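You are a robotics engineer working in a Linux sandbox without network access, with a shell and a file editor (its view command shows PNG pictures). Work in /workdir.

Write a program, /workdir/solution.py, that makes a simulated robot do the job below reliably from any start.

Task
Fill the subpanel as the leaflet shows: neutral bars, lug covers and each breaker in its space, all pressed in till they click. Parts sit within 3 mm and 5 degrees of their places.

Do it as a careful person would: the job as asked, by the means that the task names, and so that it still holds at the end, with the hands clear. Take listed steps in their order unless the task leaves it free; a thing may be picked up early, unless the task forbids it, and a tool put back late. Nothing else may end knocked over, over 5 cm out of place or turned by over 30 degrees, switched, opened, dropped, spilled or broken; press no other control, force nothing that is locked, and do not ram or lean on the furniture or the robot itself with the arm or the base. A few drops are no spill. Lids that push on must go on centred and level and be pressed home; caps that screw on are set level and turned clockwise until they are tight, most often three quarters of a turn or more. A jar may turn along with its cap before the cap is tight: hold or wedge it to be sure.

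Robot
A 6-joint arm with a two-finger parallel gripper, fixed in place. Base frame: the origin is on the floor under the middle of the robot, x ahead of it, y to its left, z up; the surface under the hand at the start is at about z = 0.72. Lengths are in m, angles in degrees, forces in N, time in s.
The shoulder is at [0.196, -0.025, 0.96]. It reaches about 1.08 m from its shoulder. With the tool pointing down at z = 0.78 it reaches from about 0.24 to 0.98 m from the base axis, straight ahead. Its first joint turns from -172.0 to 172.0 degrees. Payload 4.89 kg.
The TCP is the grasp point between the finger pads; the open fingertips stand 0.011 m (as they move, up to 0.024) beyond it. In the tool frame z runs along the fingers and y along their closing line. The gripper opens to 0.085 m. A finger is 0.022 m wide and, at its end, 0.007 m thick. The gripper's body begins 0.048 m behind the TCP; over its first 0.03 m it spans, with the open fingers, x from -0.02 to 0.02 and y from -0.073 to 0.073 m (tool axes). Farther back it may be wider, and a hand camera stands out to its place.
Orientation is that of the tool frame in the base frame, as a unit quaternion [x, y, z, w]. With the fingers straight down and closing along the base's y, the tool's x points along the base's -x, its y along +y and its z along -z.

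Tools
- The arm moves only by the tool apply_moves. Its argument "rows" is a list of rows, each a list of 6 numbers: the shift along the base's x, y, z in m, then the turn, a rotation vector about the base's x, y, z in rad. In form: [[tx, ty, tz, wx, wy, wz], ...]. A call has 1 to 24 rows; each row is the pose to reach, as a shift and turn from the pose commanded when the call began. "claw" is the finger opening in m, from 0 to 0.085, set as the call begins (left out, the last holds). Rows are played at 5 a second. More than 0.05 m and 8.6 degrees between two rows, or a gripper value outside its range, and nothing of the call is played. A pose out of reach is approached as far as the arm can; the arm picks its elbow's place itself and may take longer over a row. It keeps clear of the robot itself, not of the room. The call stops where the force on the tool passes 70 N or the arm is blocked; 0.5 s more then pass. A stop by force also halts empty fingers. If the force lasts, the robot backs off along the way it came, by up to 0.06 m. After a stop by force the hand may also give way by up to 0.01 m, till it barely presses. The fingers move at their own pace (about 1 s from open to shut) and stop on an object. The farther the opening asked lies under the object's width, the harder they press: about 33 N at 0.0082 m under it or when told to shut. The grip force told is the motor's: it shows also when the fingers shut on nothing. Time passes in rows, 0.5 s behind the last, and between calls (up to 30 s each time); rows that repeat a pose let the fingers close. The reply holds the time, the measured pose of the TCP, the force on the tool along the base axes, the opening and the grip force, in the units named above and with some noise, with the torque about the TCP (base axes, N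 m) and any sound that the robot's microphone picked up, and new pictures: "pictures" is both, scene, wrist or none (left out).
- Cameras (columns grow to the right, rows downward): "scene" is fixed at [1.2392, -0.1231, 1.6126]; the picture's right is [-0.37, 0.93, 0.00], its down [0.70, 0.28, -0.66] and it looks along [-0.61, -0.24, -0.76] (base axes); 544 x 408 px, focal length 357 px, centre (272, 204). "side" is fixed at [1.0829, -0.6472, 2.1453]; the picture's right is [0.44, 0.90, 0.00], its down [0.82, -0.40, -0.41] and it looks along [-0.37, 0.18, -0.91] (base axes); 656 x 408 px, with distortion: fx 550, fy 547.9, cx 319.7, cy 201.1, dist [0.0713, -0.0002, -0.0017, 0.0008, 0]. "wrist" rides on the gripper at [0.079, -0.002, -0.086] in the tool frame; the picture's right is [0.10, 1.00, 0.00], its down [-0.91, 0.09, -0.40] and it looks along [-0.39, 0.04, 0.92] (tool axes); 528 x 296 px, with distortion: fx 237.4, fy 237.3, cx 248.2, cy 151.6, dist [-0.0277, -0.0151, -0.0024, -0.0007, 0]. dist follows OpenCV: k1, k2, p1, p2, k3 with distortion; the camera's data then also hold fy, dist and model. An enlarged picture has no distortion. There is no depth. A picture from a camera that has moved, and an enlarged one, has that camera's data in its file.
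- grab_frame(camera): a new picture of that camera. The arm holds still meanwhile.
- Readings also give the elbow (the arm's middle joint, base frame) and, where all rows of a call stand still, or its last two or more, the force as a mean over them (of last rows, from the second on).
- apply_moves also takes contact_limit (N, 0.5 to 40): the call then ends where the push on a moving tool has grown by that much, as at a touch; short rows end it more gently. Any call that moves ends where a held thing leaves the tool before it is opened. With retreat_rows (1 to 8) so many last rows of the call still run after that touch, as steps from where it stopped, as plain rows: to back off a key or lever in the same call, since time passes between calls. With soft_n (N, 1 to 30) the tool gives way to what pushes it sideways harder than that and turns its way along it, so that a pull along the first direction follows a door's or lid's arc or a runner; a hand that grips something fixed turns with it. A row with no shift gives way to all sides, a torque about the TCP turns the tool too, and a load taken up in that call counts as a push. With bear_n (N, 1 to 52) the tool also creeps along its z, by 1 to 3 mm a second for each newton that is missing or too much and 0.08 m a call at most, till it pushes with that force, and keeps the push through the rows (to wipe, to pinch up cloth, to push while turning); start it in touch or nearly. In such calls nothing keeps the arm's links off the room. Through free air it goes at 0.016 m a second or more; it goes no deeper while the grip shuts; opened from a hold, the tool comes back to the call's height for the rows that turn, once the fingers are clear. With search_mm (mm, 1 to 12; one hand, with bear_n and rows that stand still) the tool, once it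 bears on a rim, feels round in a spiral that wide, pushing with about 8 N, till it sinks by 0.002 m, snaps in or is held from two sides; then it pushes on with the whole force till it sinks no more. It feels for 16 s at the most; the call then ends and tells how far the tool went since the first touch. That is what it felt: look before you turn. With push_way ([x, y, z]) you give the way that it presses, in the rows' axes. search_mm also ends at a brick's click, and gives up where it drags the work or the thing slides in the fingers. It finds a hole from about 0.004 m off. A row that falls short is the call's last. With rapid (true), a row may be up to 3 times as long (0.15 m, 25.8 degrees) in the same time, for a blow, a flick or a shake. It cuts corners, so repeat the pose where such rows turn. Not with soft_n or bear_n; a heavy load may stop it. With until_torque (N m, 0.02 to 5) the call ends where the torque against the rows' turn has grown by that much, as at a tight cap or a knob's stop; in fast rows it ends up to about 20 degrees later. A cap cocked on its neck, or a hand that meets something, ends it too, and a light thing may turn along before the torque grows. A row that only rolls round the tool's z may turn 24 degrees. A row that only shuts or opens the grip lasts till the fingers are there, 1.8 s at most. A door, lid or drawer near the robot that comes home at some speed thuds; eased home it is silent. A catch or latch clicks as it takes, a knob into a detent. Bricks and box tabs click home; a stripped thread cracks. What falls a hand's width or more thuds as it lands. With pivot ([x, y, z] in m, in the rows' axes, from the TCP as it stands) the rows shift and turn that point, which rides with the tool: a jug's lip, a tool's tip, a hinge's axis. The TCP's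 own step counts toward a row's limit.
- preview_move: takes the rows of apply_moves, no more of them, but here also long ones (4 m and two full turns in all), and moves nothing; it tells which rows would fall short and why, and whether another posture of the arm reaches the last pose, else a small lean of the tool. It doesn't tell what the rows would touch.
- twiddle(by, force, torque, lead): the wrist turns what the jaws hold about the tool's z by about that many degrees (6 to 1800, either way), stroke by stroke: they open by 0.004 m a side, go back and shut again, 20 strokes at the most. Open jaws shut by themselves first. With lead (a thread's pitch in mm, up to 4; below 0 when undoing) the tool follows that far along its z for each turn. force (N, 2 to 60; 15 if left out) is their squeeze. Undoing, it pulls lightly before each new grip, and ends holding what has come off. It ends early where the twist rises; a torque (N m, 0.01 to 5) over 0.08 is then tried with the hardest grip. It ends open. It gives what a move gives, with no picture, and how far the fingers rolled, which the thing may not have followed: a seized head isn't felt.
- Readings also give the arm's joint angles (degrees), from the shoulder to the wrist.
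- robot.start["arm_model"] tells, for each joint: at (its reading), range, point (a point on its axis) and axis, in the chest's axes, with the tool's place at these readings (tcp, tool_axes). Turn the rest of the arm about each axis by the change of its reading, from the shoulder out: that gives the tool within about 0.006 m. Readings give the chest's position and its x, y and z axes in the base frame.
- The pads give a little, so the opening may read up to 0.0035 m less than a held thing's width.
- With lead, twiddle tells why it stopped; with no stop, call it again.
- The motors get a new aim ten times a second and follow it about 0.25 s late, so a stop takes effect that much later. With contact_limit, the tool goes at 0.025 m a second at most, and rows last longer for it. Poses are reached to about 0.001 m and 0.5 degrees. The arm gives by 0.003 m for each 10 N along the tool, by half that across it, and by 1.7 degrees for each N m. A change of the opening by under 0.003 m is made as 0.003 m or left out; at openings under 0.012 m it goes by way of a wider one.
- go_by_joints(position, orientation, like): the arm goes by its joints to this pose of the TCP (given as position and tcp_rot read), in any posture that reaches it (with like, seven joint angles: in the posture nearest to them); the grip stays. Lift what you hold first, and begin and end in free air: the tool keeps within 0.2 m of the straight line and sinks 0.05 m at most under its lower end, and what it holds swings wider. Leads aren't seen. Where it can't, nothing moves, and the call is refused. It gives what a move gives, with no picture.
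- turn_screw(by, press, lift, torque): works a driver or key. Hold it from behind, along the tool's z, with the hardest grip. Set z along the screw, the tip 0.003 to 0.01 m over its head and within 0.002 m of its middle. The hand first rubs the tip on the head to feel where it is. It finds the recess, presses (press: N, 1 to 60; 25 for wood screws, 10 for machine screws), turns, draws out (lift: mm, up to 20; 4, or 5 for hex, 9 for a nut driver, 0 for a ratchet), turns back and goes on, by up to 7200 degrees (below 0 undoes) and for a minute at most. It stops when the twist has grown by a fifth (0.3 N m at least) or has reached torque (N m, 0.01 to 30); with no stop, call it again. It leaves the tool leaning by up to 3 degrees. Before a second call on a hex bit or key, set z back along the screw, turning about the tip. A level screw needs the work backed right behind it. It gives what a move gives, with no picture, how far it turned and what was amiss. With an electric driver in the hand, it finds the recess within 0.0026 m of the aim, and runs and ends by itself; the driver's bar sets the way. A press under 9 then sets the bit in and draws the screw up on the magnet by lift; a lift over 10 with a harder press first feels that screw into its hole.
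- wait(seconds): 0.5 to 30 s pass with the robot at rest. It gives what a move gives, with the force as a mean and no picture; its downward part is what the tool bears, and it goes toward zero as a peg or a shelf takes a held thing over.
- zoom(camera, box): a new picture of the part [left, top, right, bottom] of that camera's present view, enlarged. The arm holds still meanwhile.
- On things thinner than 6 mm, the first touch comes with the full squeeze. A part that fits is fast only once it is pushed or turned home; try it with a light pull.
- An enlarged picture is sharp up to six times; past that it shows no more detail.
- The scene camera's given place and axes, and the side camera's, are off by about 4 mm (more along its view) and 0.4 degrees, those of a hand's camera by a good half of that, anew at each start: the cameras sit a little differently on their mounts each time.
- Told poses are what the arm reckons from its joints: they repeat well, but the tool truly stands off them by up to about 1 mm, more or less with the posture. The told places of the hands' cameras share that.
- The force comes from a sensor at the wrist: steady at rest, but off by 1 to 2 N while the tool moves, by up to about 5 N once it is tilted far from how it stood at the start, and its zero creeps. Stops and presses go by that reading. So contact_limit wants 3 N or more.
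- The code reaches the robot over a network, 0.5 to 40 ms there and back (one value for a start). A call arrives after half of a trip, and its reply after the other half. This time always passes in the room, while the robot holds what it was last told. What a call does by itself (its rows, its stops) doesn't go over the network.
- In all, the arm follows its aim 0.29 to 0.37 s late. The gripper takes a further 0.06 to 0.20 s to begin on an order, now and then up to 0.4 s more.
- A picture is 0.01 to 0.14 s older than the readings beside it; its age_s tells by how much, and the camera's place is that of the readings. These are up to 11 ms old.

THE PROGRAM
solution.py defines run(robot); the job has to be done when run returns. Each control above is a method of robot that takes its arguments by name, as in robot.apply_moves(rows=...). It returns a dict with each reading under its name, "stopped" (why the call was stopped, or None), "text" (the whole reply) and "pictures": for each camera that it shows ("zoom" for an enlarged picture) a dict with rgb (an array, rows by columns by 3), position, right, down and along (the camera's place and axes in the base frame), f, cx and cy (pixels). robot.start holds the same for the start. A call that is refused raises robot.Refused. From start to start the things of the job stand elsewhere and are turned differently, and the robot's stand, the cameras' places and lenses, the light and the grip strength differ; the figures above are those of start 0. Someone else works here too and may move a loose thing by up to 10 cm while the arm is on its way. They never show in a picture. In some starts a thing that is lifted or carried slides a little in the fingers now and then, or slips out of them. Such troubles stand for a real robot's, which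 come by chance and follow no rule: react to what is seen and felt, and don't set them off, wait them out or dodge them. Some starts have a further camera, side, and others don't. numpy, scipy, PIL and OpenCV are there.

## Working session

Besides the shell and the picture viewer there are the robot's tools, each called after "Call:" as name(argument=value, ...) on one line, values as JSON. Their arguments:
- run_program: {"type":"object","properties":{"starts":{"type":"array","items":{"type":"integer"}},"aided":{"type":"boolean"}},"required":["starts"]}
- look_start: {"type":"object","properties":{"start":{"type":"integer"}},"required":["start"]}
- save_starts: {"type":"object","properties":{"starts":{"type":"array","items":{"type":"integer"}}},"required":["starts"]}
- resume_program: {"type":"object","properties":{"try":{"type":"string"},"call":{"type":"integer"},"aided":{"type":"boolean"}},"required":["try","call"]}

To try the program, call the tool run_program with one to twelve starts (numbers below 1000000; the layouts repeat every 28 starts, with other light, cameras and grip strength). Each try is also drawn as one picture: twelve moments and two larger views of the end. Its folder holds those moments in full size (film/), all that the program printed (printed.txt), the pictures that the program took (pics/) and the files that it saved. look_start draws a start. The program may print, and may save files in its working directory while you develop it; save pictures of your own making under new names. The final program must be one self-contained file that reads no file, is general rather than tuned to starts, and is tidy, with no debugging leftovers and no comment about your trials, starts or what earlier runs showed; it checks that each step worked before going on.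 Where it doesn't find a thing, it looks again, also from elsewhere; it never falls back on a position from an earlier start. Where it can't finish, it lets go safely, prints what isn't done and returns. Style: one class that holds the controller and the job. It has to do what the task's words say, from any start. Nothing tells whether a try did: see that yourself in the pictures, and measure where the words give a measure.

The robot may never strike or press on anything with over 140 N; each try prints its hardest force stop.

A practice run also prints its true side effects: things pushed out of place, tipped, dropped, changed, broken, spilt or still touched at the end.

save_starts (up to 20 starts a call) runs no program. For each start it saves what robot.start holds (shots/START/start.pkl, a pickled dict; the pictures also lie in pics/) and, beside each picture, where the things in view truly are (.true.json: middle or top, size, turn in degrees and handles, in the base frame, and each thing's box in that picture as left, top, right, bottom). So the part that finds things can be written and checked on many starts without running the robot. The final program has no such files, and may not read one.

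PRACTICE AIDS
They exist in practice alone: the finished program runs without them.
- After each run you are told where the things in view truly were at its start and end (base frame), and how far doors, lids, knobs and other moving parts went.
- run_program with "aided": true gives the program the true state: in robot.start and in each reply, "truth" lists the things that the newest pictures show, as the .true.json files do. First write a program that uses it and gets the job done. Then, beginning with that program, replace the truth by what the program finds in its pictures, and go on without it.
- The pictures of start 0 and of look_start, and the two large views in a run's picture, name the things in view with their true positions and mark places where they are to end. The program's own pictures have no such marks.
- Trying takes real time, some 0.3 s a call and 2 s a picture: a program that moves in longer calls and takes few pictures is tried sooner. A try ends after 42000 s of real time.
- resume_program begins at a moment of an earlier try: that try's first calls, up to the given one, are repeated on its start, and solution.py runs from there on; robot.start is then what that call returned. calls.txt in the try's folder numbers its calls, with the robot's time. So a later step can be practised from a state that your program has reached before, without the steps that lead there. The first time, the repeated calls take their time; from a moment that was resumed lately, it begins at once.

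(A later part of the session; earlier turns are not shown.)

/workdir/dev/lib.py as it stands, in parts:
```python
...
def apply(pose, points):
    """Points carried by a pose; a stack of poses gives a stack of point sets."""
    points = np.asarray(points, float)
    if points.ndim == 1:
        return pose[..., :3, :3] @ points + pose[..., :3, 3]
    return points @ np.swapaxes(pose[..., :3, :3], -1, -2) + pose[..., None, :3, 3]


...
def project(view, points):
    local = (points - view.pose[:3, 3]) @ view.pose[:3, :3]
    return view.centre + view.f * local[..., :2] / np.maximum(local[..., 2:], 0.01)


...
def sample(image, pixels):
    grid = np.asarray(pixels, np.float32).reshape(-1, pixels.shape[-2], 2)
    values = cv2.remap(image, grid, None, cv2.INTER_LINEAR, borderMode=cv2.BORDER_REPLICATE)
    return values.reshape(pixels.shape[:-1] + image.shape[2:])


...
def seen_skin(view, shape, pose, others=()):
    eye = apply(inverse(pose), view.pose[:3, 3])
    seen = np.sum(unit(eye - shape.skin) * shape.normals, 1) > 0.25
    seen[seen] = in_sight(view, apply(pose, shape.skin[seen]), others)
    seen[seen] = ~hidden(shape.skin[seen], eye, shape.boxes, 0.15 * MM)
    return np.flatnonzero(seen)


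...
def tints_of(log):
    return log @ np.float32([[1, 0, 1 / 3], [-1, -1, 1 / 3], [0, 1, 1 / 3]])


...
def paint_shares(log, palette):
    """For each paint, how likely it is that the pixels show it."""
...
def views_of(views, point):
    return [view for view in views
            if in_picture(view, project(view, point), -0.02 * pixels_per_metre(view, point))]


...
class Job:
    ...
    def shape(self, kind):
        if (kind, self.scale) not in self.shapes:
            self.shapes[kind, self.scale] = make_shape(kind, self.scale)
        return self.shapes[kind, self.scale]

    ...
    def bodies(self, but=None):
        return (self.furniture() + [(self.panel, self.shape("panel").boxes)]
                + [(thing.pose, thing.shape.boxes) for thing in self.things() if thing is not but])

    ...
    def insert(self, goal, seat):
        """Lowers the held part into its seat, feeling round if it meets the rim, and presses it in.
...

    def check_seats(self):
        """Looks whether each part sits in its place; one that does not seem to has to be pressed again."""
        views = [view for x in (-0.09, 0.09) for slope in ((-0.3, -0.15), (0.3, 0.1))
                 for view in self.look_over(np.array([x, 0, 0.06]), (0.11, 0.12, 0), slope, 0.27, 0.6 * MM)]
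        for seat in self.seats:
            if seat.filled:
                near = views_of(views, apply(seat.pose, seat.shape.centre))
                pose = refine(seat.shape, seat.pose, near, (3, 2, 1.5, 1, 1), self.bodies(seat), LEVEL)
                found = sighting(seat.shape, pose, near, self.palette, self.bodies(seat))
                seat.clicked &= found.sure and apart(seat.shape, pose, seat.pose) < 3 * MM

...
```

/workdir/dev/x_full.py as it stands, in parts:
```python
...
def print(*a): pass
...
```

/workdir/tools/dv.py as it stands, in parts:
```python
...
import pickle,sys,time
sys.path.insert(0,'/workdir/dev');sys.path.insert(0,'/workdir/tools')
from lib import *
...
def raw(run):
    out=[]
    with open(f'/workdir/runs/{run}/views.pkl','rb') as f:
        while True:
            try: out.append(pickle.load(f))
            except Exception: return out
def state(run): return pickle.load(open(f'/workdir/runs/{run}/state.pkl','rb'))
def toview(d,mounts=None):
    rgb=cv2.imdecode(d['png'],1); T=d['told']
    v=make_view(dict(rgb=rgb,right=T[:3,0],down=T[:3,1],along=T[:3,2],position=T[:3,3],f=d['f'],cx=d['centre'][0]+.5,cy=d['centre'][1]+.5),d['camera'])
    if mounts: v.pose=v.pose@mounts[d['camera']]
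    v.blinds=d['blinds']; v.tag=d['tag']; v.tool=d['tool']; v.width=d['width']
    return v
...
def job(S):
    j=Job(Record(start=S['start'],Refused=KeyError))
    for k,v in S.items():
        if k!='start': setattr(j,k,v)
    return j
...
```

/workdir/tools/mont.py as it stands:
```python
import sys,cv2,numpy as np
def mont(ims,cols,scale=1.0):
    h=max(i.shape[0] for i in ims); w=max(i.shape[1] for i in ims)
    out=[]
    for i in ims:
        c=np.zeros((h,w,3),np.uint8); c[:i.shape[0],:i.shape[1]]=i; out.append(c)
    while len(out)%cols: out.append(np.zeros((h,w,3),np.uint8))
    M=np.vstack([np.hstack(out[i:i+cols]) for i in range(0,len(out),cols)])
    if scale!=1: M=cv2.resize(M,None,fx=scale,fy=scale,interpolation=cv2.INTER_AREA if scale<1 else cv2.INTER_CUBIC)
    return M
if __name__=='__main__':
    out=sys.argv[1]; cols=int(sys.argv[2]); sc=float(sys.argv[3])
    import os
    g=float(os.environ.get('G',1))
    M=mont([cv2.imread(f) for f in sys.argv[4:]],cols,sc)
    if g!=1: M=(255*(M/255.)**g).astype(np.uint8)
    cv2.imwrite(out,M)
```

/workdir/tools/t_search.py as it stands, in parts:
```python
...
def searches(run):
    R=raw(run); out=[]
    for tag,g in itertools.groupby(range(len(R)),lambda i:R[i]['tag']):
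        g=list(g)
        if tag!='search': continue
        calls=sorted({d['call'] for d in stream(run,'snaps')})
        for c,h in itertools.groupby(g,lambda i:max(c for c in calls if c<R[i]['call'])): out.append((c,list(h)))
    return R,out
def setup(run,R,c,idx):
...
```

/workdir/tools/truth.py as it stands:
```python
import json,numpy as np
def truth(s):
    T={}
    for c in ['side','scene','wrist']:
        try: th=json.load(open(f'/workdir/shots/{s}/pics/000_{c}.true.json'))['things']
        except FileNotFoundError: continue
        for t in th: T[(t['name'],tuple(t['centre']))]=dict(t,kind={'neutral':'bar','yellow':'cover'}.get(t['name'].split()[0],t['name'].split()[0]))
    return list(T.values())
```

View /workdir/view/a.png

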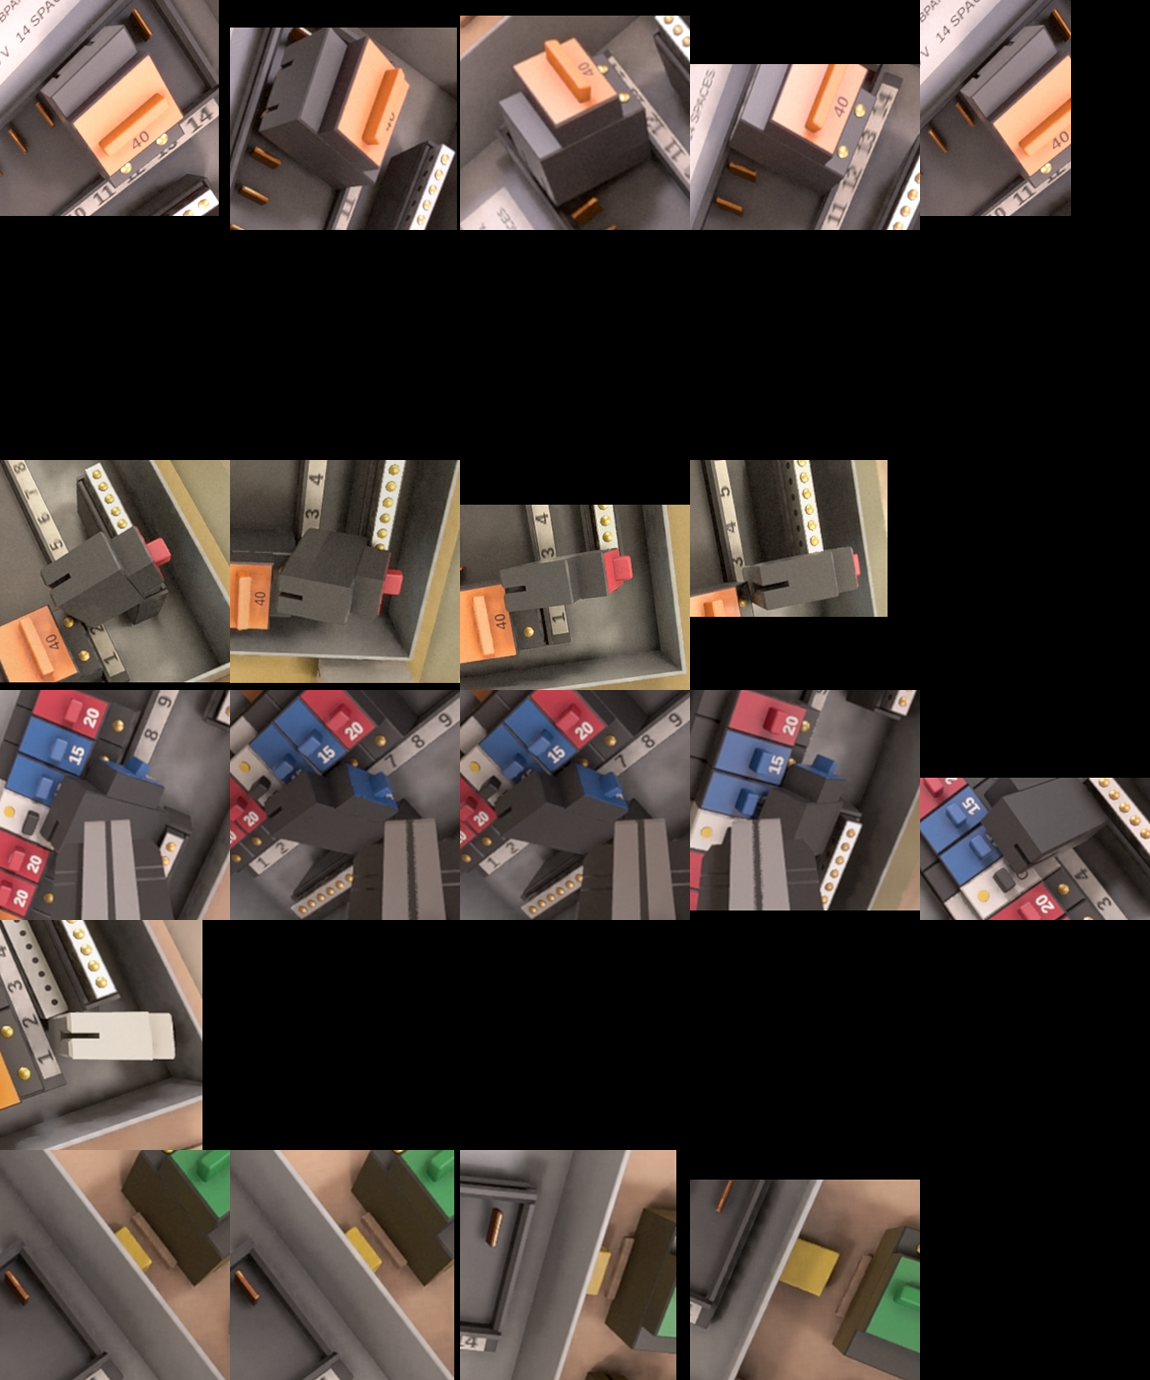

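```bash
cd /workdir && cat > tools/t_tint.py <<'EOF'
"""tints of the seated parts' tops in check_seats"""
import sys; sys.path.insert(0,'/workdir/tools')
from dv import *
for run in sys.argv[1:]:
    run=run.split('/')[-1]; R=[d for d in raw(run) if d['tag']=='check_seats'][-10:]; j=job(state(run)); j.shapes={}
    if not R: continue
    V=[toview(d,j.mounts) for d in R]; out={}
    for s in j.seats: s.filled=True; s.shape=j.shape(s.shape.kind)
    j.parts=[]
    for s in j.seats:
        k={'cover':'yellow','bar':'steel'}.get(s.shape.kind,s.shape.kind)
        for v in V:
            c=seen_skin(v,s.shape,s.pose,j.bodies(s)); c=c[(s.shape.paints[c]==k)&(s.shape.normals[c,2]>.9)]
            if len(c)>3: out.setdefault(k,[]).append(np.median(sample(v.log,project(v,apply(s.pose,s.shape.skin[c]))),0))
    print(run[4:].replace('start',''),'grey %.0f'%(np.exp(j.grey[2])-25),' '.join('%s%s%.1f'%(k[:2],str((np.median(tints_of(np.array(p)),0)-j.grey).round(2)).replace('0.','.').replace('  ',' '),paint_shares(np.array(p),j.palette)[k].min()) for k,p in out.items() if k!='steel'))
EOF
python3 tools/t_tint.py runs/015_* runs/017_* runs/018_* runs/021_*; cat > /tmp/a.py <<'EOF'
import sys; sys.path.insert(0,'/workdir/tools')
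from t_search import *
run='021_start61'; R,S=searches(run); c,idx=next(s for s in S if s[0]>=417); j,V,T=setup(run,R,c,idx)
c3=apply(j.panel,[.114,-.005,.088])
px=np.array([sample(v.log,project(v,c3[None]))[0] for v in views_of(V,c3)]); print((np.exp(px)-25).round().tolist(),(tints_of(px)-j.grey).round(2))
EOF
python3 /tmp/a.py
```

```text
18 grey 86 ye[ .04 -.88 .43]1.0 or[ .47 -.64 .29]1.0 re[ .9 -.03 .11]1.0 wh[-.01 -.02 .77]1.0 bl[-.36 .47 .22]1.0 gr[-.57 -.44 .06]1.0
27 grey 73 ye[ .18 -.84 .53]1.0 or[ .52 -.42 .42]1.0 re[.87 .16 .22]1.0 wh[ .02 -.02 .84]1.0 bl[-.34 .39 .24]1.0 gr[-.48 -.48 .21]1.0
7 grey 75 ye[ .16 -.98 .39]1.0 or[ .71 -.63 .16]1.0 re[1.19 .28 .01]1.0 wh[ .02 -.03 .68]1.0 bl[-.46 .47 .1 ]1.0 gr[-.64 -.67 -.05]1.0
2 grey 72 ye[ .1 -.78 .65]1.0 or[ .51 -.42 .36]1.0 re[.81 .09 .18]1.0 wh[ .03 -.  .8 ]1.0 bl[-.29 .4  .22]1.0 gr[-.46 -.42 .15]1.0
[[255.0, 187.0, 148.0], [254.0, 179.0, 126.0], [255.0, 181.0, 128.0], [254.0, 196.0, 138.0], [254.0, 208.0, 179.0]] [[ 0.17 -0.2   0.57]
 [ 0.21 -0.3   0.51]
 [ 0.2  -0.3   0.52]
 [ 0.13 -0.3   0.56]
 [ 0.07 -0.13  0.65]]Traceback (most recent call last):
  File "/workdir/tools/t_tint.py", line 5, in <module>
    run=run.split('/')[-1]; R=[d for d in raw(run) if d['tag']=='check_seats'][-10:]; j=job(state(run)); j.shapes={}
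                                                                                            ~~~~~^^^^^
  File "/workdir/tools/dv.py", line 14, in state
    def state(run): return pickle.load(open(f'/workdir/runs/{run}/state.pkl','rb'))
                                       ~~~~^^^^^^^^^^^^^^^^^^^^^^^^^^^^^^^^^^^^^^^
FileNotFoundError: [Errno 2] No such file or directory: '/workdir/runs/017_start23/state.pkl'
```

```bash
cd /workdir && wc -l dev/*.py tools/*.py
```

```text
   112 dev/1_geom.py
   144 dev/2_shapes.py
   288 dev/3_vision.py
   328 dev/4_parts.py
   154 dev/5_arm.py
   107 dev/6_grips.py
   307 dev/7_job.py
   336 dev/8_job.py
   312 dev/9_job.py
    50 dev/base0.py
     7 dev/build.py
  2088 dev/lib.py
    27 dev/rec.py
    12 dev/x_chaos.py
    30 dev/x_drag.py
    64 dev/x_full.py
    31 dev/x_leaf.py
    18 dev/x_probe.py
     9 dev/x_state.py
    25 dev/x_survey.py
    39 tools/cs.py
    76 tools/dv.py
     9 tools/ed.py
    16 tools/embed.py
    26 tools/geo.py
    24 tools/gt.py
    14 tools/lay.py
    26 tools/lg.py
    32 tools/lines.py
    14 tools/lv.py
    37 tools/m_panel.py
    30 tools/m_parts.py
    77 tools/meas.py
    42 tools/mock.py
    17 tools/mont.py
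    14 tools/slips.py
    17 tools/t_det.py
    23 tools/t_elbow.py
    21 tools/t_fit.py
    14 tools/t_hits.py
    22 tools/t_miss.py
    12 tools/t_paint.py
    16 tools/t_plan.py
    43 tools/t_search.py
    15 tools/t_tint.py
     8 tools/truth.py
  5133 total
```

```bash
cd /workdir && cat dev/4_parts.py
```

```text
# ---------------------------------------------------------------- colours and parts
# A tint is (red less green, blue less green, brightness) in logarithms, against the panel's grey floor.

TINTS = {"black": ((0.03, -0.01, -0.35), (0.035, 0.035, 0.35)),
         "white": ((0.01, -0.03, 0.68), (0.04, 0.04, 0.28)),
         "yellow": ((0.12, -0.8, 0.3), (0.1, 0.25, 0.4)),
         "orange": ((0.58, -0.45, 0.1), (0.15, 0.18, 0.35)),
         "red": ((0.8, 0.07, -0.05), (0.24, 0.15, 0.35)),
         "blue": ((-0.22, 0.37, 0.0), (0.14, 0.12, 0.35)),
         "green": ((-0.48, -0.47, -0.1), (0.2, 0.2, 0.4))}
SHADED_TINT = ((0.15, -0.14, -0.5), (0.06, 0.07, 0.4))
GROUND_SPREAD = (0.035, 0.05, 0.35)
LEVEL = np.eye(6)[:, [0, 1, 2, 5]]  # the motions that keep a thing level
FLAT = np.eye(6)[:, [0, 1, 5]]  # and those that also keep it at its height


def tints_of(log):
    return log @ np.float32([[1, 0, 1 / 3], [-1, -1, 1 / 3], [0, 1, 1 / 3]])


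def median_tint(views, points, others):
    sights = [(view, points[in_sight(view, points, others)]) for view in views]
    return np.median(np.vstack([tints_of(sample(view.log, project(view, seen)))
                                for view, seen in sights if len(seen)]), 0)


def make_palette(grey, **grounds):
    """The tints of the paints and the grounds in this light, each with its spread."""
    palette = {name: (grey + tint, spread) for name, (tint, spread) in dict(TINTS, shade=SHADED_TINT).items()}
    return palette | {name: (tint, GROUND_SPREAD) for name, tint in grounds.items()}


def paint_shares(log, palette):
    """For each paint, how likely it is that the pixels show it."""
    tints, odds = tints_of(log), {}
    for name, (tint, spread) in palette.items():
        distance = np.square((tints - np.float32(tint)) / np.float32(spread)) @ np.ones(3, np.float32)
        odds[name] = (1 + distance / 8) ** -5.5 / np.float32(np.prod(spread))
    total = sum(odds.values())
    shares = {name: odd / total for name, odd in odds.items()}
    return dict(shares, steel=shares["white"] + 0.55 * shares["black"], brass=1 - shares["white"] - shares["black"],
                red=shares["red"] + 0.5 * shares["orange"], orange=shares["orange"] + 0.5 * shares["red"])


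def paint_agreement(shape, pose, views, palette, others):
    """For each paint of a part that is in sight, how well the pictures show it in its place."""
    telling = (shape.normals @ pose[2, :3] > 0.6) | np.isin(shape.paints, list(TINTS)[2:])
    paints, pixels = [np.zeros(0, str)], [np.zeros((0, 3), np.float32)]
    for view in views:
        chosen = seen_skin(view, shape, pose, others)
        chosen = chosen[telling[chosen]]
        if len(chosen):
            paints.append(shape.paints[chosen])
            pixels.append(sample(view.log, project(view, apply(pose, shape.skin[chosen]))))
    paints, shares = np.concatenate(paints), paint_shares(np.vstack(pixels), palette)
    return {paint: shares[paint][paints == paint].mean() for paint in np.unique(paints)}


def sighting(shape, pose, views, palette, others):
    """Rates the guess that a part lies at a pose: merit ranks guesses, sure and plain grade them."""
    support, count = edge_support(shape, pose, views, others)
    agreement = paint_agreement(shape, pose, views, palette, others)
    main = min((share for paint, share in agreement.items() if paint in shape.main_paints), default=0)
    merit = (support - 0.3) * count * shape.step * (0.3 + main + np.mean([main, *agreement.values()]))
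    return Record(shape=shape, pose=pose, merit=merit, support=support, paint=main, count=count, looked_twice=False,
                  sure=count > 25 and support > 0.42 and main > 0.25 and support + 0.3 * main > 0.66,
                  plain=support > 0.55 and support + 0.3 * main > 0.8)


def apart(shape, a, b):
    """How far a part's corners move at the most between two poses."""
    return length(apply(a - b, corners(shape.bounds))).max()


def views_of(views, point):
    return [view for view in views
            if in_picture(view, project(view, point), -0.02 * pixels_per_metre(view, point))]


def levelled(shape, pose):
    """The nearest pose with a face of the part level."""
    axis = abs(pose[2, :3]).argmax()
    up = pose[:3, axis] * np.sign(pose[2, axis])
    top = apply(pose, shape.centre) + up * (shape.bounds[axis, 1] - shape.centre[axis])
    return nudged(pose, np.r_[0, 0, 0, spin_of(swing(up, Z))], top)


def twins(shape, pose):
    """The poses in which a part fills about the same room."""
    turns = {"bar": turn(X, [0, 90, 180, 270]),
             "cover": np.vstack([turn(X, [0, 90, 180, 270]), turn(Y, [90, 270])])}.get(shape.kind, turn(Z, [0, 180]))
    if shape.kind in POLES and pose[2, 2] < 0.9:
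        turns = np.vstack([turns, turn(X, 180) @ turns])
    middle = shape.boxes[0].mean(1) if shape.kind in POLES else shape.centre
    return pose @ shift(middle) @ frame(turns) @ shift(-middle)


def draw_in(shape, pose, views, others, blurs, freedom=np.eye(6)):
    """Moves a rough pose to where the part's edges show best."""
    sizes = np.r_[1.0, 1.0, 1.5, np.array([2, 2, 1]) / length(shape.bounds[:, 1] - shape.centre)]
    for blur in np.array(blurs) * MM:
        spread = freedom @ freedom.T * blur * sizes
        pose = climb(edge_merit(shape, pose, views, blur, others), pose, apply(pose, shape.centre),
                     spread @ spread.T + 1e-12 * np.eye(6), 5)
    return refine(shape, pose, views, (2, 1.5), others, freedom)


def refit(shape, pose, views, palette, others, freedom):
    """The best sighting at a pose, or up to a finger's breadth from it by the first three motions allowed.

    The lengths of freedom's columns tell how far the part is likely to have moved.
    """
    ways = unit(freedom.T[:3]) * np.repeat([0.009, 0.2], 3)
    steps = np.array(list(itertools.product(np.linspace(-1, 1, 11), repeat=3)))
    poses = nudged(pose, steps @ ways, apply(pose, shape.centre))
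    merits, starts = edge_merit(shape, pose, views, MM, others)(poses) - 0.02 * length(steps), [pose]
    for _ in range(3):
        starts.append(poses[merits.argmax()])
        merits[length(steps - steps[merits.argmax()]) < 0.5] = -1
    fits = (refine(shape, start, views, (2, 1.5, 1, 0.7, 0.7), others, freedom, pose) for start in starts)
    found = [sighting(shape, fit, views, palette, others) for fit in fits]
    return max(found, key=lambda each: each.support * min(each.count / max(found[0].count, 1), 1) ** 0.5
               - 8 * apart(shape, each.pose, pose))


def settle(shapes, pose, views, palette, others):
    """The best sighting near a pose, among shapes of one size and the ways round that they may lie."""
    shape, found = shapes[0], []
    for twin in twins(shape, pose):
        free = sighting(shape, refine(shape, twin, views, (3, 2, 1.5, 1, 1), others), views, palette, others)
        level = levelled(shape, free.pose)
        if angle_between(level, free.pose) < 28:
            level = refine(shape, level, views, (3, 2, 1.5, 1), others, LEVEL)
            level = sighting(shape, level, views, palette, others)
            level.merit *= 1.5 if shape.kind == "bar" else 1.15
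            found.append(level)
        found.append(free)
    best = max(found, key=lambda each: each.merit)
    return max((sighting(shape, best.pose, views, palette, others) for shape in shapes), key=lambda each: each.merit)


def unexplained_edges(view, known, bodies, density):
    """The smoothed edge field as complex numbers, without the edges of the things that are known."""
    mask = view.fresh.copy()
    for thing in known:
        strike_edges(mask, view, thing, bodies)
    sigma = 2 * MM * density
    field = cv2.GaussianBlur(edge_field(view.log) * mask[..., None], (0, 0), sigma) * np.float32(1.4 * sigma)
    field = field.view(np.complex64)[..., 0]
    return field / np.maximum(abs(field), 1)


def sweep(views, palette, base, axes, known, bodies):
    """The mean edges, as complex numbers in the base's axes, and paints that the views show in a grid."""
    points = np.stack([plane_grid(base, axes[0], axes[1], z) for z in axes[2]])
    coarse, names = points[2::4, 2::4, 2::4], [*TINTS, "steel"]
    owners = np.ix_(*(np.minimum(np.arange(fine) // 4, few - 1) for fine, few in zip(points.shape[:3], coarse.shape)))
    points = points.reshape(-1, 3)
    edges, paints = np.zeros(len(points), np.complex64), np.zeros((len(points), len(names)), np.float32)
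    counts = np.zeros(len(points), np.float32)
    for view in views:
        raised = coarse.reshape(-1, 3) + 8 * MM * Z
        seen = np.flatnonzero(in_sight(view, raised, bodies, -25).reshape(coarse.shape[:3])[owners])
        pixels = project(view, points[seen])
        within = in_picture(view, pixels)
        if within.any():
            seen, (columns, rows) = seen[within], np.rint(pixels[within]).astype(int).T
            middle = points[seen[::50]].mean(0)
            along = unit(project(view, middle + MM * base[:3, 0]) - project(view, middle)) @ [1, 1j]
            field = unexplained_edges(view, known, bodies, pixels_per_metre(view, middle))
            shares = paint_shares(view.log[::2, ::2], palette)
            edges[seen] += np.conj(field[rows, columns]) * np.complex64(along ** 2)
            paints[seen] += np.dstack([shares[name] for name in names])[rows // 2, columns // 2]
            counts[seen] += 1
    counts = np.maximum(counts, 1.5)
    return edges / counts, dict(zip(names, np.ascontiguousarray(paints.T) / counts))


def height_map(bodies, base, xs, ys):
    """How high the bodies reach over each point of a grid."""
    heights = np.full((len(ys), len(xs)), -1, np.float32)
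    hulls = [apply(inverse(base) @ pose, corners(box)) for pose, boxes in bodies for box in boxes]
    for hull in sorted(hulls, key=lambda points: points[:, 2].max()):
        cells = np.rint((hull[:, :2] - [xs[0], ys[0]]) / (xs[1] - xs[0])).astype(np.int32)
        cv2.fillConvexPoly(heights, cv2.convexHull(cells), float(hull[:, 2].max()))
    return heights


def guesses(shapes, views, palette, base, region, known, bodies, barred):
    """Rough poses at which parts of these shapes may rest in a region, the likeliest first."""
    cell = np.array([3, 3, 5]) * MM
    axes = [np.arange(low - 0.06, high + 0.06, step) for (low, high), step in zip(region, cell)]
    axes.append(np.arange(-0.04, 0.165, cell[2]))
    edges, paints = sweep(views, palette, base, axes, known, bodies[1:])
    heights, window = height_map(bodies, base, *axes[:2]), np.ones((17, 17))
    lowest, highest = np.maximum(cv2.erode(heights, window), -0.016), cv2.dilate(heights, window)
    highest[:20] = highest[-20:] = highest[:, :20] = highest[:, -20:] = -1
    highest[height_map(barred, base, *axes[:2]) > 0] = -1
    highest = np.minimum(highest, 0.012 if barred else 0.07)
    strides, zs, found = np.array([1, len(axes[0]), heights.size]), axes[2][:, None, None], []
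    for shape, rest in itertools.product(shapes, (np.eye(3), turn(X, 90), turn(Y, 90), turn(X, 180))):
        above = shape.centre + 10 * rest[2]
        half = abs(rest[2]) @ (shape.bounds[:, 1] - shape.centre)
        top = shape.centre + half * rest[2]
        lines = np.flatnonzero((abs(shape.ways @ rest[2]) < 0.1) & ~hidden(shape.edges, above, shape.boxes)
                               & ((shape.edges - shape.centre) @ rest[2] > 0.2 * half))
        spots = np.flatnonzero((shape.normals @ rest[2] > 0.9) & np.isin(shape.paints, shape.main_paints))
        lines, spots = lines[::1 + len(lines) // 70], spots[::1 + len(spots) // 30]
        hues = {paint: shape.skin[spots][shape.paints[spots] == paint] - top for paint in set(shape.paints[spots])}
        resting = (zs - 2 * half > lowest - 4 * MM) & (zs - 2 * half < highest + 4 * MM) & (zs - half > heights - 5 * MM)
        cells = np.flatnonzero(resting)
        cells = cells[sum(paints[paint][cells] for paint in shape.main_paints) > 0.25]
        uneven = (highest - lowest).ravel()[cells % heights.size] > 8 * MM
        best, turns = np.zeros(len(cells)), np.zeros((len(cells), 3, 3))
        for yaw, lean in itertools.product(range(0, 360, 9), (0, -14, 14)):
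            rotation, some = turn(Z, yaw) @ turn(Y, lean) @ rest, np.flatnonzero(uneven | (lean == 0))

            def cells_at(points):
                return cells[some, None] + np.rint(points @ rotation.T / cell).astype(int) @ strides

            share = sum(paints[paint][cells_at(points)].sum(1) for paint, points in hues.items()) / len(spots)
            some, share = some[share > 0.35], share[share > 0.35]
            ways = np.complex64(-(shape.ways[lines] @ rotation.T @ [1, -1j, 0]) ** 2)
            merit = share * (edges[cells_at(shape.edges[lines] - top)] @ ways).real / len(lines)
            better = merit > best[some]
            best[some[better]], turns[some[better]] = merit[better], rotation
        places = np.column_stack([axis[i] for axis, i in zip(axes, np.unravel_index(cells, resting.shape)[::-1])])
        for _ in range(8):
            if best.max(initial=0) > 0.1:
                index = best.argmax()
                pose = base @ frame(turns[index], places[index]) @ shift(-top)
                found.append(Record(shape=shape, pose=pose, merit=best[index]))
                best[length((places - places[index])[:, :2]) < 0.025] = 0
    return sorted(found, key=lambda guess: -guess.merit)


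def alike(shape, shapes):
    """The shape and the others of its size."""
    return [shape] + [other for other in shapes if other is not shape and np.allclose(other.bounds, shape.bounds)]


def overlap(thing, bodies):
    """The share of a thing's core that lies inside the bodies."""
    core = apply(thing.pose, thing.shape.skin - 2.5 * MM * thing.shape.normals)
    within = np.zeros(len(core), bool)
    for pose, boxes in bodies:
        within |= inside(apply(inverse(pose), core), boxes)
    return within.mean()


def rests(thing, bodies):
    """Whether the bodies touch a thing so that it would stay where it is."""
    points, centre = apply(thing.pose, thing.shape.edges), apply(thing.pose, thing.shape.centre)
    touching, doubt = np.zeros(len(points), bool), (9 if thing.plain else 5) * MM
    for pose, boxes in bodies:
        touching |= inside(apply(inverse(pose), points), boxes + [-doubt, doubt])
    if not touching.any() or points[touching, 2].min() > centre[2]:
        return False
    hull = cv2.convexHull(np.float32((points[touching] - centre)[:, :2] / MM))
    return cv2.pointPolygonTest(hull, (0, 0), True) > -12


def find_parts(rough, shapes, views, palette, bodies):
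    """The parts that the pictures bear out among rough guesses."""
    def taken(things):
        return [(thing.pose, thing.shape.bounds[None] if thing.shape.kind == "cover" else thing.shape.boxes)
                for thing in things]

    plain, doubtful = [], []
    for guess in rough:
        others, shape = bodies + taken(plain), guess.shape
        near = views_of(views, apply(guess.pose, shape.centre))
        if not near or overlap(guess, taken(plain)) > 0.2:
            continue
        level = angle_between(guess.pose, levelled(shape, guess.pose)) < 1
        for freedom in (LEVEL, np.eye(6)) if level else (np.eye(6),):
            first = sighting(shape, draw_in(shape, guess.pose, near, others, (3, 1.5), freedom), near, palette, others)
            if first.support > 0.3 and overlap(first, others) < 0.45:
                found = settle(alike(shape, shapes), first.pose, near, palette, others)
                if found.sure and overlap(found, others) < 0.1:
                    (plain if found.plain else doubtful).append(found)
                    if found.plain:
                        break
    parts = []
    for found in sorted(plain + doubtful, key=lambda each: -each.merit):
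        if overlap(found, taken(parts)) < 0.1:
            parts.append(found)
    return [part for part in parts if rests(part, bodies + taken(other for other in parts if other is not part))]


def read_spaces(sheet):
    """The colours of the spaces in the leaflet's drawing from above, given a square-on picture of it."""
    bright = sheet.mean(2)
    level = (np.percentile(bright, 15) + np.percentile(bright, 80)) / 2
    dark = cv2.morphologyEx(np.uint8(bright < level), cv2.MORPH_OPEN, np.ones((7, 7)))
    outlines = cv2.findContours(dark, cv2.RETR_EXTERNAL, cv2.CHAIN_APPROX_SIMPLE)[0]
    for outline in sorted(outlines, key=cv2.contourArea, reverse=True)[:3]:
        left, top, wide, high = cv2.boundingRect(outline)
        if abs(wide / high - 210.4 / 128.2) > 0.12 or cv2.contourArea(outline) < 0.9 * wide * high:
            continue

        def tint_at(xs, ys):
            spots = plane_grid(np.eye(4), xs, ys)[..., :2] * wide / 420.8 + [left + wide / 2, top + high / 2]
            return np.median(tints_of(sample(sheet, spots)).reshape(-1, 3), 0)

        tints = np.array([tint_at((space - 6.5) * PITCH + np.arange(-6, 7, 2), np.r_[-16:-11, 4:16] * 1.0)
                          for space in range(SPACES)]) - tint_at(np.arange(-30.0, 25, 5), np.arange(65.0, 110, 5))
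        names = [name for name in POLES if name != "white"]
        hues, known = tints[:, :2] @ [1, 1j], np.array([complex(*TINTS[name][0][:2]) for name in names])
        matches = max(((hues[:, None] * np.exp(1j * (cast - np.angle(known)))).real
                       for cast in np.radians(np.arange(-25, 26))), key=lambda match: match.max(1).sum())
        return [names[match.argmax()] if abs(hue) > 0.2 else "white" if tint[2] > 0.1 else None
                for match, hue, tint in zip(matches, hues, tints)]
    return [None]


def seats_for(colours):
    """The kinds and places of all parts in the order of the work, or None if the colours make no sense."""
    seats, space = [("bar", place) for place in HOLDERS] + [("cover", place) for place in LUGS], 0
    while space < SPACES:
        kind = colours[space]
        if kind is None or colours[space:space + POLES[kind]] != [kind] * POLES[kind]:
            return None
        seats.append((kind, ((space + (POLES[kind] - SPACES) / 2) * PITCH, 0, PAN_TOP)))
        space += POLES[kind]
    return seats
```

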